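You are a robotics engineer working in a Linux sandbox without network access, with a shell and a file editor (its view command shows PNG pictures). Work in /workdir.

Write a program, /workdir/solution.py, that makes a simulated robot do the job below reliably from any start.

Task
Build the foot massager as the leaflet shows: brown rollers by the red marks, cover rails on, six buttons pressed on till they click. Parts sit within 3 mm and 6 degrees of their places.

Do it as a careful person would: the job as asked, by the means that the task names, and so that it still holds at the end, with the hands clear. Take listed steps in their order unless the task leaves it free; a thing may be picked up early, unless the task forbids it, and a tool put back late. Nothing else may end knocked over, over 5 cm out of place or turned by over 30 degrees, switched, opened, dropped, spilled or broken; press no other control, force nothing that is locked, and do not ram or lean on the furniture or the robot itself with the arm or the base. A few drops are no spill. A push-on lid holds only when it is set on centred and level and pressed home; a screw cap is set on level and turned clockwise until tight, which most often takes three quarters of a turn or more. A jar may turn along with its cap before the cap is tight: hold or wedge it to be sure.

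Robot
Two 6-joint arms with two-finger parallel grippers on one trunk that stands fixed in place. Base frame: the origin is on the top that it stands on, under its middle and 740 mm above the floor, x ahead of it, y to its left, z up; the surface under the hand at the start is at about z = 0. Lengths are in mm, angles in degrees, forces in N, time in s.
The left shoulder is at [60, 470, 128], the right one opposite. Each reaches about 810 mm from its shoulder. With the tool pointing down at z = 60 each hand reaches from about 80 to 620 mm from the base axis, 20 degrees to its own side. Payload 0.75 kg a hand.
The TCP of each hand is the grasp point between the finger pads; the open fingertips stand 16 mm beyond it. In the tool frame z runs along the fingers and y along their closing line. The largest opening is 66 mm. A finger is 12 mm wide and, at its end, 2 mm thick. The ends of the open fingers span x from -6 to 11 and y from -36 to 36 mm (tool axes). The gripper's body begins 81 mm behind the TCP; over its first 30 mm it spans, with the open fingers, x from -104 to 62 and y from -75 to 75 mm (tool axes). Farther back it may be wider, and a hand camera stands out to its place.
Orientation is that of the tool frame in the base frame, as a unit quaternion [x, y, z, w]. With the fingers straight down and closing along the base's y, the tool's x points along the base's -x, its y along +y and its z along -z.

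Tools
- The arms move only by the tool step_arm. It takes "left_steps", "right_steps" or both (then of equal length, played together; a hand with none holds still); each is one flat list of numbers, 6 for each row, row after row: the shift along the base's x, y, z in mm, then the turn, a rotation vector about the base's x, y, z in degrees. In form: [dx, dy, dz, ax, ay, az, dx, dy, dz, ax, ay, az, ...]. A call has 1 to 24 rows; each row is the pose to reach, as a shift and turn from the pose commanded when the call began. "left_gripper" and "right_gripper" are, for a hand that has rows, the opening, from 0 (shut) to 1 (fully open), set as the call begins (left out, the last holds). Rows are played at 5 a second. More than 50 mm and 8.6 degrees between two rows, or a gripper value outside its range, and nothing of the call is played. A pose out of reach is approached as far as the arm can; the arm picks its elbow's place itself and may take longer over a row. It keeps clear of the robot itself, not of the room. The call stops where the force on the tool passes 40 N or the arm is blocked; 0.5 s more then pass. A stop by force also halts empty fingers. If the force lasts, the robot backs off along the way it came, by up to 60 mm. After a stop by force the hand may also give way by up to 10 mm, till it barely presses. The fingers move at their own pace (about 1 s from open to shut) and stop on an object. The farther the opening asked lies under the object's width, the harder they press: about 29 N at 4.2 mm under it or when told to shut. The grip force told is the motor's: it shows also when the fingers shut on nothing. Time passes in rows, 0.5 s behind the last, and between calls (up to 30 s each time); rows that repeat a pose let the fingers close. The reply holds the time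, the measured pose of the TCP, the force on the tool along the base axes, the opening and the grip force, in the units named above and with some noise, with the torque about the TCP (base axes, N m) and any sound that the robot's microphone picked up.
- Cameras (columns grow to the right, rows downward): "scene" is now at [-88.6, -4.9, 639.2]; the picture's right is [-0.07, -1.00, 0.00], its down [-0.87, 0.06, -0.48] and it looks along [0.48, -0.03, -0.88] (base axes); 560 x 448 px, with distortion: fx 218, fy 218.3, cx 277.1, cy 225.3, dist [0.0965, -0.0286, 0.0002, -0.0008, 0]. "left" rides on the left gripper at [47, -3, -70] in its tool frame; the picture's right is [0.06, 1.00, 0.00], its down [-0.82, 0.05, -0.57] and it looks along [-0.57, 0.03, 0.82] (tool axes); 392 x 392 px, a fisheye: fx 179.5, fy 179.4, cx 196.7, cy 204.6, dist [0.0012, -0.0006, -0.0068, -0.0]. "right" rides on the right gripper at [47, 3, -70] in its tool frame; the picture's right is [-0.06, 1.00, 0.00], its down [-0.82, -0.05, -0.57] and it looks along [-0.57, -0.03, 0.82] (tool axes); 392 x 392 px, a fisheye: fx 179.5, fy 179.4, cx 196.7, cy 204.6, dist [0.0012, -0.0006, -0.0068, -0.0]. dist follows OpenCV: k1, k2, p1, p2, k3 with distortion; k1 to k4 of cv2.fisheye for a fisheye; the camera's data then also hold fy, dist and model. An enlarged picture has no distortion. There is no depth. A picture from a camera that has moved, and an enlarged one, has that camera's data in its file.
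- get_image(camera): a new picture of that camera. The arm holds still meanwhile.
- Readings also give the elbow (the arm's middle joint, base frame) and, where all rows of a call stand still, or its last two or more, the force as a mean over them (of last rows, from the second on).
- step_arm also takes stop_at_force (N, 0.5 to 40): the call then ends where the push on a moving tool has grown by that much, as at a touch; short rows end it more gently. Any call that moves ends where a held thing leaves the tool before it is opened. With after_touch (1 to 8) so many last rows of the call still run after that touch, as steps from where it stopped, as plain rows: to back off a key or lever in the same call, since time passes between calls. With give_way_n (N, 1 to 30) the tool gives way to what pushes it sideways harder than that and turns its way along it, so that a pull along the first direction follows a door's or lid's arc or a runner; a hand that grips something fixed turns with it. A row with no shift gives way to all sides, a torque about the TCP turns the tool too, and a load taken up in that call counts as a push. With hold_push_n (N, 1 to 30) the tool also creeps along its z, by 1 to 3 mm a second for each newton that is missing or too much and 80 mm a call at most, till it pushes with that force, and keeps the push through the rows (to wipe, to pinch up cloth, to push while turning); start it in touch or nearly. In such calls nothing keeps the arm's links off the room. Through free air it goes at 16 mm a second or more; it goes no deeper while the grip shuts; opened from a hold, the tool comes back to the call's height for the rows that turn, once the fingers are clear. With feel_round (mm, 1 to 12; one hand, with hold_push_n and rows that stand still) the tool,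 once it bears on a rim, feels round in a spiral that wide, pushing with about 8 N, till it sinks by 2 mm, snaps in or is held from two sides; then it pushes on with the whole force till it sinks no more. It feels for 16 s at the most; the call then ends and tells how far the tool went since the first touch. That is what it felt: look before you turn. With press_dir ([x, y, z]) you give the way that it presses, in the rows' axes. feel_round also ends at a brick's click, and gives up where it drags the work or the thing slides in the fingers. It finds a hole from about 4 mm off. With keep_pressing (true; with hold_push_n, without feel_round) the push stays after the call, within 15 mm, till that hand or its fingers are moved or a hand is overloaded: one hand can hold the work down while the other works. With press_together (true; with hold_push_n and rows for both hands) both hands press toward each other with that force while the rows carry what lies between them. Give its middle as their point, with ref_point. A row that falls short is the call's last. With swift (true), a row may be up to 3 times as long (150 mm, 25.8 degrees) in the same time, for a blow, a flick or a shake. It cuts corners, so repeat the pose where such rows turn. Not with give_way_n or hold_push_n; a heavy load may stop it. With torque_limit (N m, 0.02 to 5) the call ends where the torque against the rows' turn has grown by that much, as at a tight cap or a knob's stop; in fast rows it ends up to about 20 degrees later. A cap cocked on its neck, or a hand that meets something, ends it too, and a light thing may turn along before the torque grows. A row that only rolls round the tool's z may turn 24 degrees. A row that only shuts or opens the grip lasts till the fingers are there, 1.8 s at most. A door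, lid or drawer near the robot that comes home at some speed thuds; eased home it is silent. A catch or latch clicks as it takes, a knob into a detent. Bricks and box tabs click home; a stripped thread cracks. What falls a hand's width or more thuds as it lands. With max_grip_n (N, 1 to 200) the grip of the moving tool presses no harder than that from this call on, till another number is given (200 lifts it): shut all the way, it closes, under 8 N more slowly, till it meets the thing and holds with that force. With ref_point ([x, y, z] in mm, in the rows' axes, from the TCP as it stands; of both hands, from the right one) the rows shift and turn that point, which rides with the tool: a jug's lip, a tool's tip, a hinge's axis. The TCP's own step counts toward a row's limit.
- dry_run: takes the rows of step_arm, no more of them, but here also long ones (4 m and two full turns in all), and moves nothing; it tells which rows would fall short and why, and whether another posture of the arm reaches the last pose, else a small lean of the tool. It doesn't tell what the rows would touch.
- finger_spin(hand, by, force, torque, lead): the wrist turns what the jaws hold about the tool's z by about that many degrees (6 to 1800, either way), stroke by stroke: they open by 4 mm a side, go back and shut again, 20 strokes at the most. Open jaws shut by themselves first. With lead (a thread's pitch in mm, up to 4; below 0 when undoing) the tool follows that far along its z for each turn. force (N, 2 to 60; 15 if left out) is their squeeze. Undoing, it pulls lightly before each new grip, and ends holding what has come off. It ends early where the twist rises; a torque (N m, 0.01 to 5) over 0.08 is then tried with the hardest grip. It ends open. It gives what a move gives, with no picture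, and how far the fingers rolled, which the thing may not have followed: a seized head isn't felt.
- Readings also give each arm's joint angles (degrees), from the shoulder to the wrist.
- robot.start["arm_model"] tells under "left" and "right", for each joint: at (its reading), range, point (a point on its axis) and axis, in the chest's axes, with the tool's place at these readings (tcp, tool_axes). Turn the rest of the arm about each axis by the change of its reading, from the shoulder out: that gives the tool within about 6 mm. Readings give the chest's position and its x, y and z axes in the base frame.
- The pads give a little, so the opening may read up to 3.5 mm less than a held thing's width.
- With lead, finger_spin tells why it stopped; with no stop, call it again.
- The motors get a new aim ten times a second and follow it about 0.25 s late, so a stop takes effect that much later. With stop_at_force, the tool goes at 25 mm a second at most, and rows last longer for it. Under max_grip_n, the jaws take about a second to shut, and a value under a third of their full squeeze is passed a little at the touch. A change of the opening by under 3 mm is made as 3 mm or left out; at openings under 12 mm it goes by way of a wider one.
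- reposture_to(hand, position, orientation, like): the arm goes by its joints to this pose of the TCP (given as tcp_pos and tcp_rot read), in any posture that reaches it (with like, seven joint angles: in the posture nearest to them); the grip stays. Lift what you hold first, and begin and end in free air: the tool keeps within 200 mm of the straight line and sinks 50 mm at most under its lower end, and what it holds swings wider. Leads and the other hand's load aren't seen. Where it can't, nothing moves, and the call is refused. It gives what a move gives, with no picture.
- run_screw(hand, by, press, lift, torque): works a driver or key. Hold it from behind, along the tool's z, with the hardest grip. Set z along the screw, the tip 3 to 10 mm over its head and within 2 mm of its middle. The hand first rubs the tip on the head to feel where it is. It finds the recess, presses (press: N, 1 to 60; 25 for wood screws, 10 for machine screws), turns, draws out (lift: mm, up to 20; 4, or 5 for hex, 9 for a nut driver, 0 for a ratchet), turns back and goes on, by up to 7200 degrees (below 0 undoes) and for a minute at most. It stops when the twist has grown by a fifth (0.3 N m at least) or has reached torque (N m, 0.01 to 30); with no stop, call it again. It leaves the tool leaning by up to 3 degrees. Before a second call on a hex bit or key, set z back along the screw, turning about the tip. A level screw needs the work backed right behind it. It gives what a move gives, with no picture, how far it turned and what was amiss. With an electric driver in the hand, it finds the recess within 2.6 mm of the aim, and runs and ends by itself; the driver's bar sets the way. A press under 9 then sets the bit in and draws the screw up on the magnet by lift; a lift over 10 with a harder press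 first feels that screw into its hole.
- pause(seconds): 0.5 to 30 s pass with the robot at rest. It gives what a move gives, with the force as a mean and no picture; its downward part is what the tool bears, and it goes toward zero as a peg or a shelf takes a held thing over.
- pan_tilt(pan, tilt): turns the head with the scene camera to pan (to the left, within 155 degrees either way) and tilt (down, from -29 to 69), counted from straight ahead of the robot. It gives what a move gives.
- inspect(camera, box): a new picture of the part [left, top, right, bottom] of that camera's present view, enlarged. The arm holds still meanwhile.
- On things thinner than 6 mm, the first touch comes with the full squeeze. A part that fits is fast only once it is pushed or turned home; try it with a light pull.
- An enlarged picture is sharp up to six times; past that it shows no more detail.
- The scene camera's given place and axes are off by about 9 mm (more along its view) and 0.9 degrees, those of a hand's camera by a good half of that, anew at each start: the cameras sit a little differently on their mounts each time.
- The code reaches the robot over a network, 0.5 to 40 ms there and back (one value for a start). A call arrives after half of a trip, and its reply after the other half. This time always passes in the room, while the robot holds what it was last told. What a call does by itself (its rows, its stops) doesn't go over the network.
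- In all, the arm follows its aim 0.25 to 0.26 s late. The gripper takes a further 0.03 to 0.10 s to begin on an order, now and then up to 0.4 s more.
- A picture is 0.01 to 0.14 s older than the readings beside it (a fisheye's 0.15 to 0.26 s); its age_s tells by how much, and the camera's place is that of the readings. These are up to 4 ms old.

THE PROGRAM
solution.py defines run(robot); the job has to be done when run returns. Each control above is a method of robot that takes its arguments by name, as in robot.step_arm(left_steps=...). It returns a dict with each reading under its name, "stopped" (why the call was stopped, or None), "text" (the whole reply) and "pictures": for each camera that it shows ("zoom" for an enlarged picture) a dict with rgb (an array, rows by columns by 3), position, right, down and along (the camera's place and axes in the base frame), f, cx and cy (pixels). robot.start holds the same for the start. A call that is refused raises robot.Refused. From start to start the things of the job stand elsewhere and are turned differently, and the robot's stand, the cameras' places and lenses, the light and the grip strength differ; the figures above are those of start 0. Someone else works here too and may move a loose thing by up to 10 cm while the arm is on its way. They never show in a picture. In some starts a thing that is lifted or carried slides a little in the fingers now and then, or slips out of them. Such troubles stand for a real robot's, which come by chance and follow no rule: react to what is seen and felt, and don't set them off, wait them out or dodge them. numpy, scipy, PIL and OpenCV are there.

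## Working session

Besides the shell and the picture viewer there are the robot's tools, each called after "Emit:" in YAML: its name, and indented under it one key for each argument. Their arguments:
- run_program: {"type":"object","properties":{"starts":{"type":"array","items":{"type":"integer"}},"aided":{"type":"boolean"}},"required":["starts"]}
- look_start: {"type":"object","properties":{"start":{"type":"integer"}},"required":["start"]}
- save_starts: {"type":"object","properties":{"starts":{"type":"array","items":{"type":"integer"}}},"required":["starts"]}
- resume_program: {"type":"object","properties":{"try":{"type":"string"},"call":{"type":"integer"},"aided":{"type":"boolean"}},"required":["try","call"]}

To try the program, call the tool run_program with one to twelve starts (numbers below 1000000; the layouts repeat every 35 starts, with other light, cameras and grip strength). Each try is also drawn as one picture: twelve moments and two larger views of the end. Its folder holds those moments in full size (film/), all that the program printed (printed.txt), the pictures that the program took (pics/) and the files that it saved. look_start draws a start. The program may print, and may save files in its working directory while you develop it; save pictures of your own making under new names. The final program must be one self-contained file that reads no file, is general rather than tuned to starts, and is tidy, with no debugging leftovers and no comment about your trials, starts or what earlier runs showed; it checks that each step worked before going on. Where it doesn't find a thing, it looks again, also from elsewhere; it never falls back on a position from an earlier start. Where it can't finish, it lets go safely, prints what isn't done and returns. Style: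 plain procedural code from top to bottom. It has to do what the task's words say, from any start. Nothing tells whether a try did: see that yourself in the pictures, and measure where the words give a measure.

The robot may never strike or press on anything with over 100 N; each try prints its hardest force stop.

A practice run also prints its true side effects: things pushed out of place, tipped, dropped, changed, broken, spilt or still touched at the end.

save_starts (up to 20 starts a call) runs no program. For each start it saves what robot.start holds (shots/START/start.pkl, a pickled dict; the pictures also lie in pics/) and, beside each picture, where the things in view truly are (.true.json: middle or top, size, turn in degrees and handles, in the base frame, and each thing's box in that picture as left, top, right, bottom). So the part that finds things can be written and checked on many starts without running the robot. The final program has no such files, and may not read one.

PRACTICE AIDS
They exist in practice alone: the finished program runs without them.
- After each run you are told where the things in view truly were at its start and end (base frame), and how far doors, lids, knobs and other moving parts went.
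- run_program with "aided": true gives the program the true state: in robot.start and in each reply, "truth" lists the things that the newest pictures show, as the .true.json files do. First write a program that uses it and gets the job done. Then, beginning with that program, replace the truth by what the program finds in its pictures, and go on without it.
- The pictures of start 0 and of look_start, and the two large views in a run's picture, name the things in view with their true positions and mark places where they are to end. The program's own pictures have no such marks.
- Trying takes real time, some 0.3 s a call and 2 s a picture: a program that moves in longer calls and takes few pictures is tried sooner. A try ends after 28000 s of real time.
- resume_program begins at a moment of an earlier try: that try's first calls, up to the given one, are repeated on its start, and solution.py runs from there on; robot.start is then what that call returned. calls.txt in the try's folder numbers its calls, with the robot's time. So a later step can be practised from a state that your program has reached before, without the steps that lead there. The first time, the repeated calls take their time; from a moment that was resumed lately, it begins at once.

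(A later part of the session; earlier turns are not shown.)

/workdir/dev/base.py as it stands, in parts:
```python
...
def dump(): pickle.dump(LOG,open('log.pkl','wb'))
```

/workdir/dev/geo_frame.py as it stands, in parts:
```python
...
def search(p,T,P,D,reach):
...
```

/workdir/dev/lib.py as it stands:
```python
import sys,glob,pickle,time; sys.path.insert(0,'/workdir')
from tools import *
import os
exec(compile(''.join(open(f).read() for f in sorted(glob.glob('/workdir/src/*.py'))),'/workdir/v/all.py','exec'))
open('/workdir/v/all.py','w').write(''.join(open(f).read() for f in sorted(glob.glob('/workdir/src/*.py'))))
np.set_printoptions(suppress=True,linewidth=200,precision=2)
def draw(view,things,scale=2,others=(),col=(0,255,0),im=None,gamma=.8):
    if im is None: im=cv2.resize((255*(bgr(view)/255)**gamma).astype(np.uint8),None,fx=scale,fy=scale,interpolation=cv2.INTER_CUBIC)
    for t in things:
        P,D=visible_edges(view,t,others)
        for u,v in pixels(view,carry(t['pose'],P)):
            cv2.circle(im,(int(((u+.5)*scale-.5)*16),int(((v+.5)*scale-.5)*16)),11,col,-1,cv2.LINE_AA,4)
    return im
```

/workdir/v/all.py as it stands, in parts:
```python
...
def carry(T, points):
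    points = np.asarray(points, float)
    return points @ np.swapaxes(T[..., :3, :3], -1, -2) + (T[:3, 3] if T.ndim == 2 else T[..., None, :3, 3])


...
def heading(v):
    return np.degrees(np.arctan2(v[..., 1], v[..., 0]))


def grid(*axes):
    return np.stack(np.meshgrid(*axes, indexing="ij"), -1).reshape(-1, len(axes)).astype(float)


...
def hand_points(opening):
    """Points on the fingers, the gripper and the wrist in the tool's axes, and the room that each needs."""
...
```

```bash
cd /workdir; cat > dev/z3.py <<'E'
import sys,re; sys.path.insert(0,'/workdir/dev')
from lib import *
Z=pickle.load(open('/workdir/runs/023_start0/zone.pkl','rb'))
why={}
rows=[]
for hand,c,T,text in Z:
    m=re.search(r'short: row ([\d, ]+) \(row \d+: (.*?);',text)
    if not m: why['none']=why.get('none',0)+1; rows.append((hand,c,T,len(T),False)); continue
    why[m[2]]=why.get(m[2],0)+1
    k=int(m[1].split(',')[0])-2
    if 'body' in m[2] and k>0: rows.append((hand,c,T,k,True))
    elif k<=0: print(text[:150],c)
print(why)
pts,room=hand_points(66)
for own in (0,1):
    print('pole' if not own else 'shoulder')
    for hand,c,T,k,hit in rows:
        if (c[1]!=0)!=own or not hit: continue
        P=carry(T[k-1],pts); r=norm(P[:,:2]-c[:2],axis=1)-room; j=r.argmin()
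        ax=carry(T[k-1],grid([0],[0],np.arange(-260,15,5))); ra=norm(ax[:,:2]-c[:2],axis=1)
        if np.random.rand()<.25: print(hand[0],'tcp r %.0f z %.0f'%(norm(T[k-1][:2,3]-c[:2]),T[k-1][2,3]),'nearest r %.0f at z %.0f'%(r[j],P[j,2]),pts[j],'axis r %.0f z %.0f'%(ra.min(),ax[ra.argmin(),2]),'dir %.0f'%heading(T[k-1][:3,3]-c))
pickle.dump(rows,open('/tmp/rows.pkl','wb'))
E
python3 dev/z3.py
```

```text
left hand would fall short: row 2, 3, 4, 5, 6, 7, 8, 9, 10, 11, 12, 13, 14, 15, 16, 17, 18, 19, 20, 21, 22, 23, 24 (row 2: joint 6 at its end (1 is at [-20.   0.   0.]
left hand would fall short: row 2, 3, 4, 5, 6, 7, 8, 9, 10, 11, 12, 13, 14, 15, 16, 17, 18, 19, 20, 21, 22, 23, 24 (row 2: joint 6 at its end (1 is at [-20.   0.   0.]
right hand would fall short: row 2, 3, 4, 5, 6, 7, 8, 9, 10, 11, 12, 13, 14, 15, 16, 17, 18, 19, 20, 21, 22, 23, 24 (row 2: joint 6 at its end (1 is a [-20.   0.   0.]
left hand would fall short: row 2, 3, 4, 5, 6, 7, 8, 9, 10, 11, 12, 13, 14, 15, 16, 17, 18, 19, 20, 21, 22, 23, 24 (row 2: joint 6 at its end (1 is at [-20.   0.   0.]
left hand would fall short: row 2, 3, 4, 5, 6, 7, 8, 9, 10, 11, 12, 13, 14, 15, 16, 17, 18, 19, 20, 21, 22, 23, 24 (row 2: joint 6 at its end (1 is at [-20.   0.   0.]
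left hand would fall short: row 2, 3, 4, 5, 6, 7, 8, 9, 10, 11, 12, 13, 14, 15, 16, 17, 18, 19, 20, 21, 22, 23, 24 (row 2: joint 6 at its end (1 is at [-20.   0.   0.]
left hand would fall short: row 2, 3, 4, 5, 6, 7, 8, 9, 10, 11, 12, 13, 14, 15, 16, 17 (row 2: joint 6 at its end (1 is at the shoulder); short by 70. [ 60. 470.   0.]
left hand would fall short: row 2, 3, 4, 5, 6, 7, 8, 9, 10, 11, 12, 13, 14, 15, 16, 17, 18, 19, 20, 21, 22, 23, 24 (row 2: joint 6 at its end (1 is at [-20.   0.   0.]
left hand would fall short: row 2, 3, 4, 5, 6, 7, 8, 9, 10, 11, 12, 13, 14, 15, 16, 17, 18, 19, 20, 21, 22, 23, 24 (row 2: joint 6 at its end (1 is at [ 60. 470.   0.]
left hand would fall short: row 2, 3, 4, 5, 6, 7, 8, 9, 10, 11, 12, 13, 14, 15, 16, 17, 18, 19, 20, 21, 22, 23, 24 (row 2: joint 6 at its end (1 is at [ 60. 470.   0.]
left hand would fall short: row 2, 3, 4, 5, 6, 7, 8, 9, 10, 11, 12, 13, 14, 15, 16, 17, 18, 19, 20, 21, 22, 23, 24 (row 2: joint 6 at its end (1 is at [-20.   0.   0.]
right hand would fall short: row 2, 3, 4, 5, 6, 7, 8, 9, 10, 11, 12, 13, 14, 15, 16, 17, 18, 19, 20, 21, 22, 23, 24 (row 2: joint 6 at its end (1 is a [  60. -470.    0.]
right hand would fall short: row 2, 3, 4, 5, 6, 7, 8, 9, 10, 11, 12, 13, 14, 15, 16, 17, 18, 19, 20, 21, 22, 23, 24 (row 2: joint 6 at its end (1 is a [-20.   0.   0.]
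left hand would fall short: row 2, 3, 4, 5, 6, 7, 8, 9, 10, 11, 12, 13, 14, 15, 16, 17, 18, 19, 20, 21, 22, 23, 24 (row 2: joint 6 at its end (1 is at [-20.   0.   0.]
left hand would fall short: row 2, 3, 4, 5, 6, 7, 8, 9, 10, 11, 12, 13, 14, 15, 16, 17, 18, 19, 20, 21, 22, 23, 24 (row 2: joint 6 at its end (1 is at [-20.   0.   0.]
right hand would fall short: row 2, 3, 4, 5, 6, 7, 8, 9, 10, 11, 12, 13, 14, 15, 16, 17, 18, 19, 20, 21, 22, 23, 24 (row 2: joint 6 at its end (1 is a [-20.   0.   0.]
right hand would fall short: row 2, 3, 4, 5, 6, 7, 8, 9, 10, 11, 12, 13, 14, 15, 16, 17, 18, 19, 20, 21, 22, 23, 24 (row 2: joint 6 at its end (1 is a [-20.   0.   0.]
left hand would fall short: row 2, 3, 4, 5, 6, 7, 8, 9, 10, 11, 12, 13, 14, 15, 16, 17, 18, 19, 20, 21, 22, 23, 24 (row 2: joint 6 at its end (1 is at [-20.   0.   0.]
right hand would fall short: row 2, 3, 4, 5, 6, 7, 8, 9, 10, 11, 12, 13, 14, 15, 16, 17, 18, 19, 20, 21, 22, 23, 24 (row 2: joint 6 at its end (1 is a [-20.   0.   0.]
left hand would fall short: row 2, 3, 4, 5, 6, 7, 8, 9, 10, 11, 12, 13, 14, 15, 16, 17, 18, 19, 20, 21, 22, 23, 24 (row 2: joint 6 at its end (1 is at [-20.   0.   0.]
right hand would fall short: row 2, 3, 4, 23, 24 (row 2: the arm would meet the robot's body; short by 38.0 mm and 6.0 degrees; no clear posture reach [-20.   0.   0.]
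left hand would fall short: row 2, 3, 4, 5, 6, 7, 8, 9, 10, 11, 12, 13, 14, 15, 16, 17, 18, 19, 20, 21, 22, 23, 24 (row 2: joint 6 at its end (1 is at [-20.   0.   0.]
left hand would fall short: row 2, 3, 4, 5, 6, 7, 8, 9, 10, 11, 12, 13, 14, 15, 16, 17, 18, 19, 20, 21, 22, 23, 24 (row 2: joint 6 at its end (1 is at [-20.   0.   0.]
right hand would fall short: row 2, 3, 4, 5, 6, 7, 8, 9, 10, 11, 12, 13, 14, 15, 16, 17, 18, 19, 20, 21, 22, 23, 24 (row 2: joint 6 at its end (1 is a [-20.   0.   0.]
left hand would fall short: row 2, 3, 4, 5, 6, 7, 8, 9, 10, 11, 12, 13, 14, 15, 16, 17, 18, 19, 20, 21, 22, 23, 24 (row 2: joint 6 at its end (1 is at [-20.   0.   0.]
left hand would fall short: row 2, 3, 4, 5, 6, 7, 8, 9, 10, 11, 12, 13, 14, 15, 16, 17, 18, 19, 20, 21, 22, 23, 24 (row 2: joint 6 at its end (1 is at [-20.   0.   0.]
right hand would fall short: row 2, 3, 4, 5, 6, 7, 8, 9, 10, 11, 12, 13, 14, 15, 16, 17, 18, 19, 20, 21, 22, 23, 24 (row 2: joint 6 at its end (1 is a [-20.   0.   0.]
right hand would fall short: row 2, 3, 4, 5, 6, 7, 8, 9, 10, 11, 12, 13, 14, 15, 16, 17, 18, 19, 20, 21, 22, 23, 24 (row 2: joint 6 at its end (1 is a [-20.   0.   0.]
right hand would fall short: row 2, 3, 4, 5, 6, 7, 8, 9, 10, 11, 12, 13, 14, 15, 16, 17, 18, 19, 20, 21, 22, 23, 24 (row 2: joint 6 at its end (1 is a [-20.   0.   0.]
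left hand would fall short: row 2, 3, 4, 5, 6, 7, 8, 9, 10, 11, 12, 13, 14, 15, 16, 17, 18, 19, 20, 21, 22, 23, 24 (row 2: joint 6 at its end (1 is at [-20.   0.   0.]
right hand would fall short: row 2, 3, 4, 5, 6, 7, 8, 9, 10, 11, 12, 13, 14, 15, 16, 17, 18, 19, 20, 21, 22, 23, 24 (row 2: joint 6 at its end (1 is a [-20.   0.   0.]
right hand would fall short: row 2, 3, 4, 5, 6, 7, 8, 9, 10, 11, 12, 13, 14, 15, 16, 17, 18, 19, 20, 21, 22, 23, 24 (row 2: joint 6 at its end (1 is a [  60. -470.    0.]
right hand would fall short: row 2, 3, 4, 5, 6, 7, 8, 9, 10, 11, 12, 13, 14, 15, 16, 17, 18, 19, 20, 21, 22, 23, 24 (row 2: joint 6 at its end (1 is a [  60. -470.    0.]
right hand would fall short: row 2, 3, 4, 5, 6, 7, 8, 9, 10, 11, 12, 13, 14, 15, 16, 17, 18, 19, 20, 21, 22, 23, 24 (row 2: joint 6 at its end (1 is a [-20.   0.   0.]
right hand would fall short: row 2, 3, 4, 5, 6, 7, 8, 9, 10, 11, 12, 13, 14, 15, 16, 17, 18, 19, 20, 21, 22, 23, 24 (row 2: joint 6 at its end (1 is a [-20.   0.   0.]
right hand would fall short: row 2, 3, 4, 5, 6, 7, 8, 9, 10, 11, 12, 13, 14, 15, 16, 17, 18, 19, 20, 21, 22, 23, 24 (row 2: the arm would meet the rob [-20.   0.   0.]
right hand would fall short: row 2, 3, 4, 5, 6, 7, 8, 9, 10, 11, 12, 13, 14, 15, 16, 17, 18, 19, 20, 21, 22, 23, 24 (row 2: joint 6 at its end (1 is a [-20.   0.   0.]
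left hand would fall short: row 2, 3, 4, 5, 6, 7, 8, 9, 10, 11, 12, 13, 14, 15, 16, 17, 18, 19, 20, 21, 22, 23, 24 (row 2: joint 6 at its end (1 is at [-20.   0.   0.]
left hand would fall short: row 2, 3, 4, 5, 6, 7, 8, 9, 10, 11, 12, 13, 14, 15, 16, 17, 18, 19, 20, 21, 22, 23, 24 (row 2: joint 6 at its end (1 is at [-20.   0.   0.]
left hand would fall short: row 2, 3, 4, 5, 6, 7, 8, 9, 10, 11, 12, 13, 14, 15, 16, 17, 18, 19, 20, 21, 22, 23, 24 (row 2: joint 6 at its end (1 is at [-20.   0.   0.]
left hand would fall short: row 2, 3, 4, 5, 6, 7, 8, 9, 10, 11, 12, 13, 14, 15, 16, 17, 18, 19, 20, 21, 22, 23, 24 (row 2: joint 6 at its end (1 is at [ 60. 470.   0.]
right hand would fall short: row 2, 3, 4, 5, 6, 7, 8, 9, 10, 11, 12, 13, 14, 15, 16, 17, 18, 19, 20, 21, 22, 23, 24 (row 2: joint 6 at its end (1 is a [-20.   0.   0.]
right hand would fall short: row 2, 3, 4, 5, 6, 7, 8, 9, 10, 11, 12, 13, 14, 15, 16, 17, 18, 19, 20, 21, 22, 23, 24 (row 2: joint 6 at its end (1 is a [  60. -470.    0.]
left hand would fall short: row 2, 3, 4, 5, 6, 7, 8, 9, 10, 11, 12, 13, 14, 15, 16, 17, 18, 19, 20, 21, 22, 23, 24 (row 2: joint 6 at its end (1 is at [ 60. 470.   0.]
right hand would fall short: row 2, 3, 4, 5, 6, 7, 8, 9, 10, 11, 12, 13, 14, 15, 16, 17, 18, 19, 20, 21, 22, 23, 24 (row 2: joint 6 at its end (1 is a [-20.   0.   0.]
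right hand would fall short: row 2, 3, 4, 5, 6, 7, 8, 9, 10, 11, 12, 13, 14, 15, 16, 17, 18, 19, 20, 21, 22, 23, 24 (row 2: joint 6 at its end (1 is a [-20.   0.   0.]
right hand would fall short: row 2, 3, 4, 5, 6, 7, 8, 9, 10, 11, 12, 13, 14, 15, 16, 17, 18, 19, 20, 21, 22, 23, 24 (row 2: joint 6 at its end (1 is a [  60. -470.    0.]
right hand would fall short: row 2, 3, 4, 5, 6, 7, 8, 9, 10, 11, 12, 13, 14, 15, 16, 17, 18, 19, 20, 21, 22, 23, 24 (row 2: joint 6 at its end (1 is a [-20.   0.   0.]
right hand would fall short: row 2, 3, 4, 5, 6, 7, 8, 9, 10, 11, 12, 13, 14, 15, 16, 17, 18, 19, 20, 21, 22, 23, 24 (row 2: joint 6 at its end (1 is a [-20.   0.   0.]
left hand would fall short: row 2, 3, 4, 5, 6, 7, 8, 9, 10, 11, 12, 13, 14, 15, 16, 17, 18, 19, 20, 21, 22, 23, 24 (row 2: joint 6 at its end (1 is at [-20.   0.   0.]
left hand would fall short: row 2, 3, 4, 5, 6, 7, 8, 9, 10, 11, 12, 13, 14, 15, 16, 17, 18, 19, 20, 21, 22, 23, 24 (row 2: joint 6 at its end (1 is at [ 60. 470.   0.]
right hand would fall short: row 2, 3, 4, 5, 6, 7, 8, 9, 10, 11, 12, 13, 14, 15, 16, 17, 18, 19, 20, 21, 22, 23, 24 (row 2: joint 6 at its end (1 is a [-20.   0.   0.]
left hand would fall short: row 2, 3, 4, 5, 6, 7, 8, 9, 10, 11, 12, 13, 14, 15, 16, 17, 18, 19, 20, 21, 22, 23, 24 (row 2: joint 6 at its end (1 is at [-20.   0.   0.]
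right hand would fall short: row 2, 3, 4, 5, 6, 7, 8, 9, 10, 11, 12, 13, 14, 15, 16, 17, 18, 19, 20, 21, 22, 23, 24 (row 2: joint 6 at its end (1 is a [  60. -470.    0.]
right hand would fall short: row 2, 3, 4, 5, 6, 7, 8, 9, 10, 11, 12, 13, 14, 15, 16, 17, 18, 19, 20, 21, 22, 23, 24 (row 2: joint 6 at its end (1 is a [-20.   0.   0.]
right hand would fall short: row 2, 3, 4, 5, 6, 7, 8, 9, 10, 11, 12, 13, 14, 15, 16, 17, 18, 19, 20, 21, 22 (row 2: joint 6 at its end (1 is at the sh [  60. -470.    0.]
left hand would fall short: row 2, 3, 4, 5, 6, 7, 8, 9, 10, 11, 12, 13, 14, 15, 16, 17, 18, 19, 20, 21, 22, 23, 24 (row 2: joint 6 at its end (1 is at [-20.   0.   0.]
left hand would fall short: row 2, 3, 4, 5, 6, 7, 8, 9, 10, 11, 12, 13, 14, 15, 16, 17, 18, 19, 20, 21, 22, 23, 24 (row 2: joint 6 at its end (1 is at [-20.   0.   0.]
left hand would fall short: row 2, 3, 4, 5, 6, 7, 8, 9, 10, 11, 12, 13, 14, 15, 16, 17, 18, 19, 20, 21, 22, 23, 24 (row 2: joint 6 at its end (1 is at [-20.   0.   0.]
right hand would fall short: row 2, 3, 4, 5, 6, 7, 8, 9, 10, 11, 12, 13, 14, 15, 16, 17, 18, 19, 20, 21, 22, 23, 24 (row 2: joint 6 at its end (1 is a [-20.   0.   0.]
left hand would fall short: row 2, 3, 4, 5, 6, 7, 8, 9, 10, 11, 12, 13, 14, 15, 16, 17, 18, 19, 20, 21, 22, 23, 24 (row 2: joint 6 at its end (1 is at [ 60. 470.   0.]
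left hand would fall short: row 2, 3, 4, 5, 6, 7, 8, 9, 10, 11, 12, 13, 14, 15, 16, 17, 18, 19, 20, 21, 22, 23, 24 (row 2: joint 6 at its end (1 is at [-20.   0.   0.]
right hand would fall short: row 2, 3, 4, 5, 6, 7, 8, 9, 10, 11, 12, 13, 14, 15, 16, 17, 18, 19, 20, 21, 22, 23, 24 (row 2: joint 6 at its end (1 is a [-20.   0.   0.]
left hand would fall short: row 2, 3, 4, 5, 6, 7, 8, 9, 10, 11, 12, 13, 14, 15, 16, 17, 18, 19, 20, 21, 22, 23, 24 (row 2: joint 6 at its end (1 is at [-20.   0.   0.]
left hand would fall short: row 2, 3, 4, 5, 6, 7, 8, 9, 10, 11, 12, 13, 14, 15, 16, 17, 18, 19, 20, 21, 22, 23, 24 (row 2: joint 6 at its end (1 is at [ 60. 470.   0.]
left hand would fall short: row 2, 3, 4, 5, 6, 7, 8, 9, 10, 11, 12, 13, 14, 15, 16, 17, 18, 19, 20, 21, 22, 23, 24 (row 2: joint 6 at its end (1 is at [-20.   0.   0.]
left hand would fall short: row 2, 3, 4, 5, 6, 7, 8, 9, 10, 11, 12, 13, 14, 15, 16, 17, 18, 19, 20, 21, 22, 23, 24 (row 2: joint 6 at its end (1 is at [-20.   0.   0.]
right hand would fall short: row 2, 3, 4, 5, 6, 7, 8, 9, 10, 11, 12, 13, 14, 15, 16, 17, 18, 19, 20, 21, 22, 23, 24 (row 2: joint 6 at its end (1 is a [-20.   0.   0.]
{"the arm would meet the robot's body": 310, 'joint 6 at its end (1 is at the shoulder)': 66, 'none': 44}
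pole
l tcp r 86 z 110 nearest r 11 at z 220 [ -20.  -75. -110.] axis r 85 z 370 dir 21
l tcp r 127 z 20 nearest r 55 at z 79 [ 25.  69. -55.] axis r 126 z 10 dir -15
l tcp r 95 z 110 nearest r 14 at z 222 [ -20.  -75. -110.] axis r 93 z 198 dir 64
l tcp r 111 z 60 nearest r 14 at z 160 [ -20.  -75. -110.] axis r 98 z 243 dir 92
l tcp r 103 z 20 nearest r 45 at z 143 [-104.  -25.  -81.] axis r 99 z 11 dir -15
l tcp r 119 z 60 nearest r 11 at z 138 [  25.  -75. -110.] axis r 65 z 210 dir -3
r tcp r 95 z 60 nearest r 56 at z 140 [ 62.  14. -57.] axis r 90 z 51 dir -21
l tcp r 103 z 60 nearest r 9 at z 288 [  45.  -45. -245.] axis r 47 z 313 dir 45
l tcp r 127 z 12 nearest r 28 at z 112 [ -20.  -75. -110.] axis r 106 z 247 dir 65
l tcp r 111 z 12 nearest r 26 at z 96 [ 25.  75. -81.] axis r 110 z 44 dir 94
l tcp r 127 z 20 nearest r 55 at z 80 [ 25.  69. -55.] axis r 126 z 11 dir 2
l tcp r 86 z 110 nearest r 14 at z 168 [-20. -69. -55.] axis r 86 z 101 dir 20
l tcp r 119 z 110 nearest r -0 at z 180 [  25.  -75. -110.] axis r 83 z 215 dir -14
r tcp r 127 z 12 nearest r 45 at z 95 [ 25.  75. -81.] axis r 127 z 21 dir -20
l tcp r 86 z 110 nearest r 2 at z 184 [ 62.  14. -85.] axis r 48 z 367 dir -16
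r tcp r 127 z 20 nearest r -0 at z 243 [  45.  -45. -245.] axis r 66 z 270 dir -35
r tcp r 127 z 12 nearest r 58 at z 72 [ 25. -69. -55.] axis r 126 z 3 dir 32
r tcp r 127 z 20 nearest r 49 at z 103 [-20.  75. -81.] axis r 127 z 10 dir 13
r tcp r 103 z 60 nearest r 42 at z 184 [-104.   25.  -81.] axis r 98 z 51 dir 18
l tcp r 86 z 110 nearest r 9 at z 168 [-20. -69. -55.] axis r 86 z 100 dir 39
r tcp r 86 z 110 nearest r 7 at z 166 [-20.  69. -55.] axis r 85 z 134 dir 36
l tcp r 127 z 20 nearest r 47 at z 103 [-20. -75. -81.] axis r 127 z 10 dir -25
r tcp r 144 z 12 nearest r 34 at z 101 [ -20.   75. -110.] axis r 109 z 195 dir -55
r tcp r 168 z 12 nearest r 36 at z 132 [-104.   25. -135.] axis r 135 z 270 dir -7
r tcp r 152 z 12 nearest r 22 at z 131 [-104.    0. -135.] axis r 116 z 270 dir -93
r tcp r 135 z 20 nearest r 40 at z 124 [  25.   75. -110.] axis r 121 z 276 dir -11
r tcp r 135 z 12 nearest r 52 at z 125 [  25.   75. -110.] axis r 135 z 75 dir -8
l tcp r 78 z 110 nearest r 8 at z 158 [ 30.53 -62.02 -45.8 ] axis r 78 z 100 dir 90
r tcp r 95 z 60 nearest r 2 at z 170 [  45.  -45. -130.] axis r 36 z 307 dir -34
l tcp r 78 z 60 nearest r 9 at z 180 [-104.   25.  -81.] axis r 74 z 51 dir 89
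r tcp r 168 z 12 nearest r 11 at z 149 [  45.   45. -210.] axis r 26 z 216 dir -26
l tcp r 119 z 20 nearest r -5 at z 158 [  45.   45. -170.] axis r 49 z 258 dir -13
r tcp r 78 z 60 nearest r 30 at z 164 [-84.25  25.   -81.  ] axis r 76 z 51 dir -91
l tcp r 111 z 20 nearest r 42 at z 70 [ 30.53 -62.02 -45.8 ] axis r 110 z 10 dir 76
r tcp r 127 z 12 nearest r 37 at z 247 [  45.   45. -245.] axis r 103 z 269 dir 27
l tcp r 103 z 60 nearest r 61 at z 138 [ 62. -14. -57.] axis r 99 z 51 dir -1
r tcp r 95 z 12 nearest r 17 at z 124 [-104.   25.  -81.] axis r 92 z 3 dir 5
l tcp r 127 z 12 nearest r 36 at z 243 [  45.  -45. -245.] axis r 98 z 267 dir 56
l tcp r 111 z 110 nearest r 7 at z 201 [  45.   45. -130.] axis r 30 z 297 dir -23
r tcp r 95 z 12 nearest r 45 at z 140 [-104.  -25.  -81.] axis r 90 z 4 dir -54
r tcp r 127 z 20 nearest r 34 at z 119 [ -20.   75. -110.] axis r 90 z 269 dir -18
r tcp r 119 z 20 nearest r 15 at z 251 [ -45.   45. -245.] axis r 82 z 275 dir -12
r tcp r 127 z 20 nearest r 52 at z 80 [ 25.  69. -55.] axis r 127 z 11 dir -16
r tcp r 86 z 20 nearest r 21 at z 84 [ 62.  14. -57.] axis r 85 z 10 dir -51
r tcp r 103 z 20 nearest r 36 at z 72 [ 30.53  62.02 -45.8 ] axis r 101 z 10 dir -98
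r tcp r 86 z 12 nearest r 45 at z 90 [ 62. -14. -57.] axis r 83 z 3 dir -37
r tcp r 111 z 60 nearest r 24 at z 137 [ 25.  75. -81.] axis r 107 z 288 dir -6
r tcp r 95 z 60 nearest r -1 at z 160 [-104.   25.  -81.] axis r 93 z 50 dir -36
shoulder
l tcp r 118 z 20 nearest r 81 at z 100 [ 62. -14. -57.] axis r 113 z 11 dir -58
l tcp r 145 z 60 nearest r 62 at z 170 [-104.  -25.  -81.] axis r 143 z 51 dir -9
r tcp r 191 z 12 nearest r 91 at z 245 [  45.   45. -245.] axis r 145 z 268 dir 21
r tcp r 164 z 60 nearest r 81 at z 139 [ 25. -75. -81.] axis r 163 z 235 dir 54
r tcp r 200 z 12 nearest r 110 at z 119 [ -20.   75. -110.] axis r 191 z 271 dir 36
l tcp r 145 z 60 nearest r 92 at z 131 [ 62. -14. -57.] axis r 143 z 50 dir -117
l tcp r 273 z 20 nearest r 108 at z 94 [-104.   25. -135.] axis r 158 z 252 dir -57
l tcp r 191 z 20 nearest r 99 at z 126 [  25.  -75. -110.] axis r 174 z 278 dir -32
l tcp r 145 z 60 nearest r 83 at z 183 [-104.   25.  -81.] axis r 141 z 51 dir -98
l tcp r 182 z 20 nearest r 45 at z 228 [  45.   45. -245.] axis r 109 z 259 dir -69
l tcp r 182 z 12 nearest r 109 at z 68 [-20.  69. -55.] axis r 181 z 4 dir -10
l tcp r 127 z 60 nearest r 67 at z 128 [ 62. -14. -57.] axis r 125 z 50 dir -72
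r tcp r 127 z 60 nearest r 63 at z 125 [ 62. -14. -57.] axis r 126 z 50 dir 39
l tcp r 191 z 12 nearest r 80 at z 227 [  45.  -45. -245.] axis r 142 z 257 dir -84
l tcp r 109 z 110 nearest r 24 at z 183 [ 25. -75. -81.] axis r 105 z 237 dir -48
l tcp r 182 z 20 nearest r 89 at z 125 [ -20.   75. -110.] axis r 166 z 276 dir 2
l tcp r 155 z 20 nearest r 102 at z 75 [ 30.53  62.02 -45.8 ] axis r 152 z 11 dir -103
l tcp r 155 z 12 nearest r 103 at z 67 [ 30.53 -62.02 -45.8 ] axis r 151 z 3 dir -73
r tcp r 173 z 60 nearest r 66 at z 283 [  45.  -45. -245.] axis r 131 z 310 dir 64
l tcp r 109 z 110 nearest r 55 at z 161 [-23.13  62.02 -45.8 ] axis r 107 z 101 dir -57
r tcp r 164 z 60 nearest r 106 at z 117 [-20.  69. -55.] axis r 161 z 51 dir 59
l tcp r 218 z 12 nearest r 58 at z 172 [  45.  -45. -245.] axis r 114 z 212 dir -118
l tcp r 155 z 60 nearest r 86 at z 143 [-20.  75. -81.] axis r 154 z 50 dir -65
l tcp r 164 z 60 nearest r 57 at z 287 [ -45.   45. -245.] axis r 123 z 312 dir -79
r tcp r 136 z 60 nearest r 70 at z 123 [ 62. -14. -57.] axis r 135 z 50 dir 70
l tcp r 182 z 20 nearest r 74 at z 246 [  45.  -45. -245.] axis r 140 z 271 dir -9
r tcp r 136 z 110 nearest r 28 at z 194 [  25.  -75. -110.] axis r 111 z 250 dir 38
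r tcp r 164 z 20 nearest r 111 at z 72 [ 30.53  62.02 -45.8 ] axis r 162 z 10 dir 126
r tcp r 191 z 12 nearest r 108 at z 122 [ -20.  -75. -110.] axis r 191 z 272 dir 93
l tcp r 191 z 20 nearest r 106 at z 131 [ -20.   75. -110.] axis r 190 z 77 dir -126
r tcp r 182 z 12 nearest r 58 at z 236 [  45.  -45. -245.] axis r 127 z 263 dir 127
r tcp r 182 z 20 nearest r 82 at z 253 [  45.   45. -245.] axis r 152 z 276 dir 12
```

```bash
cd /workdir && wc -l src/*.py && cat src/00_head.py src/10_geometry.py src/20_shapes.py
```

```text
   41 src/00_head.py
   63 src/10_geometry.py
  161 src/20_shapes.py
  200 src/30_edges.py
  136 src/40_arm.py
  133 src/50_survey.py
  302 src/60_room.py
  154 src/70_plan.py
  283 src/80_job.py
 1473 total
"""Builds the foot massager: eight rollers into the frame, three rails over them, six buttons on the pegs.

Lengths are in mm and angles in degrees. A pose is a 4 x 4 matrix. A thing is a dict with its kind and
its pose. The own x of a roller, rail or button runs along its length or axis (a button's from the hole
to the dome). The frame's own x runs along the rollers, and its red marks lie towards its own -y.
"""
import itertools

import cv2
import numpy as np
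from numpy.linalg import inv, norm
from scipy.optimize import least_squares
from scipy.spatial.transform import Rotation

ROWS = ("smooth", "ribbed", "green", "ribbed")
ROLLERS = ("smooth", "ribbed", "green")
WALLS, SLOTS, PEGS = (-111.3, 0.0, 111.3), (-68.25, -22.75, 22.75, 68.25), (-93.2, 93.2)
PLATE_TOP, SLOT_FLOOR, AXLE_HEIGHT, WALL_TOP, PEG_TOP = 11.6, 26.3, 30.4, 35.6, 57.0

SHOULDER, UPPER_ARM, FOREARM, WRIST_TO_TOOL = (60.0, 470.0, 128.0), (59.5, 0.0, 300.0), 300.0, 199.7
LOWEST, HIGHEST = np.array([-165, -95, 30, -120, 12, -167]), np.array([165, 67, 171, 120, 122, 167])
SAG, PLAY = np.array([0, -0.87, -0.27, 0, -0.07, 0]), np.array([0.2, 0.85, 0.5, 0.22, 0.25, 0.3])
PARK, TRAVEL_HEIGHT = (260, 420, 280), 85
UP = np.array([0.0, 0.0, 1.0])
DOWN = np.diag([-1.0, 1.0, -1.0])
RESTING = {"smooth": 15.7, "ribbed": 15.7, "green": 15.7, "rail": 6.0, "button": 9.0}
WIDTHS = {"smooth": 31.5, "ribbed": 31.5, "green": 31.5, "rail": 22.0, "button": 21.0}
UPRIGHT = dict.fromkeys(RESTING, np.eye(3)) | {"button": np.array([[0, 0, -1], [0, 1, 0], [1, 0, 0.0]])}
REDNESS = {"smooth": 0.7, "ribbed": 0.7, "green": -0.7, "rail": 0.7, "button": 0.7, "axle": -0.7, "mat": -0.7}
GATES = {"smooth": 21.5, "ribbed": 21.5, "green": 21.5, "rail": 23.5, "button": 11.0}
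AIMS = dict.fromkeys(ROLLERS, (1.3, 1.3, 0.4, 0.4, 0.4, 1)) | {"rail": (1.6, 1.6, 0.4, 0.6, 0.6, 3),
                                                               "button": (1.1, 1.1, 0.4, 0.3, 0.3, 0.05)}
MISSES = ((0, 0, 0), (0, 0, 0), (1.3, 0, 0), (-1.3, 0, 0), (0, 1.2, 0), (0, -1.2, 0), (0, 0, 0))
DEPTHS = dict.fromkeys(ROLLERS, (4, 6, 10.5)) | {"rail": (10.5, 12.5), "button": (8, 10)}
SQUEEZES = ((11, 0), (7, 0), (5, 1), (4, 3), (4, 6))
FINGER_MIDDLE, RELAY, CARE = 3.6, 3.0, 1.5
LEAFLET_HALF, MAT_HALF, BASKET_HEIGHT = (3, 214, 153), (145, 105, 4), 92
CELL = 2.5
CELLS = np.stack(np.meshgrid(np.arange(-10, 690, CELL), np.arange(-510, 600, CELL), 0, indexing="ij"), -1)[:, :, 0]


# ---------------------------------------------------------------- poses

def turn(vector):
    """Rotation matrices of rotation vectors."""
    vector = np.asarray(vector, float)
    return Rotation.from_rotvec(vector.reshape(-1, 3), degrees=True).as_matrix().reshape(vector.shape + (3,))


def about(axis, angle):
    """Rotation matrices about "x", "y" or "z"."""
    return turn(np.multiply.outer(angle, np.eye(3)["xyz".index(axis)]))


def pose(R=np.eye(3), p=(0, 0, 0)):
    T = np.zeros(np.broadcast_shapes(np.shape(R)[:-2], np.shape(p)[:-1]) + (4, 4))
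    T[..., :3, :3], T[..., :3, 3], T[..., 3, 3] = R, p, 1
    return T


def twist(x):
    """The pose of a shift and a turn, given as six numbers."""
    x = np.asarray(x, float)
    return pose(turn(x[..., 3:]), x[..., :3])


def gap(T1, T0):
    """Shift and turn, along the outer axes, that lead from T0 to T1."""
    R = T1[..., :3, :3] @ np.swapaxes(T0[..., :3, :3], -1, -2)
    vector = Rotation.from_matrix(R.reshape(-1, 3, 3)).as_rotvec(degrees=True).reshape(R.shape[:-1])
    return np.concatenate([T1[..., :3, 3] - T0[..., :3, 3], vector], -1)


def moved(T, x):
    """T after a shift, and a turn about its own origin, along the outer axes."""
    x = np.asarray(x, float)
    return pose(turn(x[..., 3:]) @ T[..., :3, :3], T[..., :3, 3] + x[..., :3])


def raised(T, height):
    return pose(T[..., :3, :3], T[..., :3, 3] + height * UP)


def carry(T, points):
    points = np.asarray(points, float)
    return points @ np.swapaxes(T[..., :3, :3], -1, -2) + (T[:3, 3] if T.ndim == 2 else T[..., None, :3, 3])


def unit(v):
    return v / (norm(v, axis=-1, keepdims=True) + 1e-12)


def angle_between(a, b):
    return np.degrees(np.arccos(np.clip((unit(a) * unit(b)).sum(-1), -1, 1)))


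def heading(v):
    return np.degrees(np.arctan2(v[..., 1], v[..., 0]))


def grid(*axes):
    return np.stack(np.meshgrid(*axes, indexing="ij"), -1).reshape(-1, len(axes)).astype(float)


# ---------------------------------------------------------------- shapes

def body_profile(kind):
    """Places along the axis of a turned part's body, and its radius there."""
    if kind == "button":
        corners = np.array(BUTTON_SECTION)
        pieces = [np.linspace(a, b, int(norm(b - a) / 0.8), endpoint=False) for a, b in zip(corners, corners[1:])]
        return np.concatenate(pieces + [corners[-1:]]).T
    s = np.linspace(-BODY_END, BODY_END, 73)
    inner, outer, shape = BODIES[kind]
    if kind == "smooth":
        return s, np.interp(abs(s), [shape, BODY_END], [outer, inner])
    return s, inner + (outer - inner) * abs(np.sin(np.pi * s / RIBS[kind])) ** shape


BUTTON_SECTION = ((-9, 9.0), (-6.4, 10.45), (3.3, 10.45), (7.1, 8.0), (9.2, 0.1))
BODIES = {"smooth": (13.8, 15.9, 31.2), "ribbed": (13.3, 16.0, 1), "green": (13.3, 15.8, 0.8)}
BODY_END = 43.55
RIBS = {"ribbed": BODY_END / 6, "green": BODY_END / 3}
PROFILES = {kind: body_profile(kind) for kind in ROLLERS + ("button",)}
AXLE_END, AXLE_RADIUS, RAIL_HALF, RAIL_HOLE, BUTTON_HOLE, PEG_RADIUS = 53.0, 3.25, (105, 11, 5.9), 4.6, 4.3, 3.95
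FINGERTIP = 14.2


def finger_section(back):
    """The span of a finger in the tool's x, and outwards from the opening, so far behind its tip."""
    return -1.35 - 0.363 * back, 8.63 + 0.19 * back + 0.7 * np.maximum(back - 45, 0), 0.1 * back, 1.6 + 0.457 * back


def thing_size(thing):
    """How far the thing reaches from its origin."""
    if "half" in thing:
        return norm(thing["half"])
    return {"button": 14, "frame": 170, "rail": 108, "fingers": 110}.get(thing["kind"], 56)


def box_distance(P, half, middle=(0, 0, 0)):
    d = np.abs(P - middle) - half
    return np.maximum(np.maximum(d[..., 0], d[..., 1]), d[..., 2])


def distance(thing, points):
    """About how far the points lie from the thing; below zero inside it."""
    P = carry(inv(thing["pose"]), points)
    kind, x, y, z = thing["kind"], P[..., 0], P[..., 1], P[..., 2]
    if kind in PROFILES:
        s, r = PROFILES[kind]
        body = np.maximum(np.hypot(y, z) - np.interp(x, s, r), abs(x) - s[-1])
        if kind == "button":
            return np.maximum(body, norm(P, axis=-1) - 12.2)
        return np.minimum(body, np.maximum(np.hypot(y, z) - AXLE_RADIUS, abs(x) - AXLE_END))
    if kind == "rail":
        return np.maximum(box_distance(P, RAIL_HALF), RAIL_HOLE - np.hypot(abs(x) - PEGS[1], y))
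    if kind == "frame":
        x, y = np.minimum(abs(x), abs(abs(x) - WALLS[2])), abs(y)
        beside = np.minimum(np.minimum(abs(y - SLOTS[2]), abs(y - SLOTS[3])) - 4.8, 105 - y)
        teeth = np.maximum(np.maximum(-beside, z - WALL_TOP), z - WALL_TOP + 2 - beside)
        wall = np.maximum(np.maximum(x - 11, y - 105), np.minimum(z - SLOT_FLOOR, teeth))
        peg = np.maximum(np.hypot(x, y - PEGS[1]) - PEG_RADIUS, z - PEG_TOP)
        return np.minimum(np.minimum(wall, peg), box_distance(P, (123, 105, PLATE_TOP)))
    if kind == "fingers":
        y, back = abs(y) - thing["opening"] / 2, FINGERTIP - z
        x0, x1, y0, y1 = finger_section(back)
        slider = box_distance(np.stack([x, y, back], -1), (25, 20, 20), (-1, 27, 69))
        return np.minimum(slider, np.max([-back, back - 50, x0 - x, x - x1, y0 - y, y - y1], axis=0))
    if kind == "post":
        return np.maximum(np.hypot(x, y) - thing["half"][0], abs(z) - thing["half"][2])
    return box_distance(P, thing["half"])


def lines(ends, step):
    """Points along straight edges, and the edges' directions."""
    points, directions = [], []
    for a, b in np.array(ends, float):
        count = max(2, int(norm(b - a) / step))
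        points.append(a + np.outer(np.arange(1, count + 1) / (count + 1), b - a))
        directions.append(np.tile(unit(b - a), (count, 1)))
    return np.concatenate(points), np.concatenate(directions)


def circle(middle, radius, axis, count):
    a = np.radians(np.arange(count) * 360 / count)
    ring = np.roll(np.stack([0 * a, np.cos(a), np.sin(a)], 1), "xyz".index(axis), 1)
    return middle + radius * ring, np.cross(np.eye(3)["xyz".index(axis)], ring)


def turned_contour(s, r, eye, steps=48):
    """Where the rays from the eye graze a body turned about x, and the contour's direction there."""
    ds, dr = np.repeat(np.diff(s), 2), np.repeat(np.diff(r), 2)
    a = np.radians(np.linspace(0, 360, steps + 1))
    ring, axis = np.stack([0 * a, np.cos(a), np.sin(a)], 1), np.array([1.0, 0, 0])
    P = np.repeat(s, 2)[1:-1, None, None] * axis + np.repeat(r, 2)[1:-1, None, None] * ring
    N = unit(ds[:, None, None] * ring - dr[:, None, None] * axis)
    facing, both, found = ((eye - P) * N).sum(2), np.concatenate([P, N], 2), []
    for i, j in ((np.s_[:-1], np.s_[1:]), (np.s_[::2, :-1], np.s_[::2, 1:])):
        at = facing[i] * facing[j] < 0
        t = (facing[i][at] / (facing[i][at] - facing[j][at]))[:, None]
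        found.append(both[i][at] * (1 - t) + both[j][at] * t)
    P, N = np.split(np.concatenate(found), 2, 1)
    return P, unit(np.cross(N, eye - P))


def frame_edges():
    ends = []
    for s in (-1, 1):
        for z in (1, PLATE_TOP - 1):
            ends += [[(-121, 106 * s, z), (121, 106 * s, z)], [(124 * s, -103, z), (124 * s, 103, z)]]
        ends += [[(19 * s, y, 11.8), (92.3 * s, y, 11.8)] for y in (-103.3, -91.2)]
        ends += [[(x * s, -103.3, 11.8), (x * s, -91.2, 11.8)] for x in (19, 92.3)]
    teeth = list(zip([-105] + [y + 4.8 for y in SLOTS], [y - 4.8 for y in SLOTS] + [105]))
    for wall in WALLS:
        for x in (wall - 11, wall + 11):
            ends.append([(x, -105, PLATE_TOP), (x, 105, PLATE_TOP)])
            ends += [[(x, a + 2, WALL_TOP), (x, b - 2, WALL_TOP)] for a, b in teeth]
            ends += [[(x, y - 4.8, SLOT_FLOOR), (x, y + 4.8, SLOT_FLOOR)] for y in SLOTS]
        across = [(y, z) for a, b in teeth for y, z in ((a, WALL_TOP - 2), (a + 2, WALL_TOP),
                                                        (b, WALL_TOP - 2), (b - 2, WALL_TOP))]
        across += [(y + d, SLOT_FLOOR) for y in SLOTS for d in (-4.8, 4.8)]
        ends += [[(wall - 11, y, z), (wall + 11, y, z)] for y, z in across]
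    return lines(ends, 5)


FRAME_EDGES = frame_edges()


def outline(thing, eye):
    """Points on the edges that the thing shows to the eye, and the edges' directions, in its own axes."""
    kind, eye = thing["kind"], carry(inv(thing["pose"]), eye)
    if kind == "button":
        s, r = PROFILES[kind]
        pieces = [turned_contour(np.r_[s[0], s, s[-1]], np.r_[0, r, 0], eye, 72)]
        if eye[0] < s[0]:
            pieces += [circle([s[0], 0, 0], radius, "x", 24) for radius in (BUTTON_HOLE, r[0])]
    elif kind in ROLLERS:
        s, r = PROFILES[kind]
        end_s = np.r_[np.linspace(s[-1], AXLE_END - 1, 7), AXLE_END, AXLE_END]
        end_r = np.r_[[AXLE_RADIUS] * 7, AXLE_RADIUS - 1, 0]
        pieces = [turned_contour(np.r_[-end_s[::-1], s, end_s], np.r_[end_r[::-1], r, end_r], eye)]
        if abs(eye[0]) > s[-1] + 8:
            pieces.append(circle([np.sign(eye[0]) * s[-1], 0, 0], r[-1], "x", 24))
    elif kind == "rail":
        corners = grid(*[(-1, 1)] * 3) * RAIL_HALF
        pieces = [lines([(a, b) for a, b in itertools.combinations(corners, 2) if (a != b).sum() == 1], 3)]
        pieces += [circle([x, 0, np.sign(eye[2]) * RAIL_HALF[2]], RAIL_HOLE, "z", 24) for x in PEGS]
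    elif kind == "mat":
        corners = np.multiply([(1, 1, 1), (1, -1, 1), (-1, -1, 1), (-1, 1, 1)], MAT_HALF)
        pieces = [lines(list(zip(corners, np.roll(corners, 1, 0))), 3)]
    elif kind == "frame":
        pieces = [FRAME_EDGES]
        for x, y in grid(WALLS, PEGS):
            side = PEG_RADIUS * unit(np.cross(UP, eye - [x, y, 0]))
            ends = [[[x, y, WALL_TOP + 1] + d, [x, y, PEG_TOP] + d] for d in (side, -side)]
            pieces.append(lines(ends, 4))
    else:
        tip, outer, inner = finger_section(0), finger_section(30), finger_section(45)
        path = np.array([(outer[1], outer[3], -30), (tip[1], tip[3], 0), (tip[1], tip[2], 0), (tip[0], tip[2], 0),
                         (inner[0], inner[2], -45)]) + [0, thing["opening"] / 2, FINGERTIP]
        pieces = [lines(list(zip(side, side[1:])), 0.8) for side in (path, path * [1, -1, 1])]
    return [np.concatenate(part) for part in zip(*pieces)]
```

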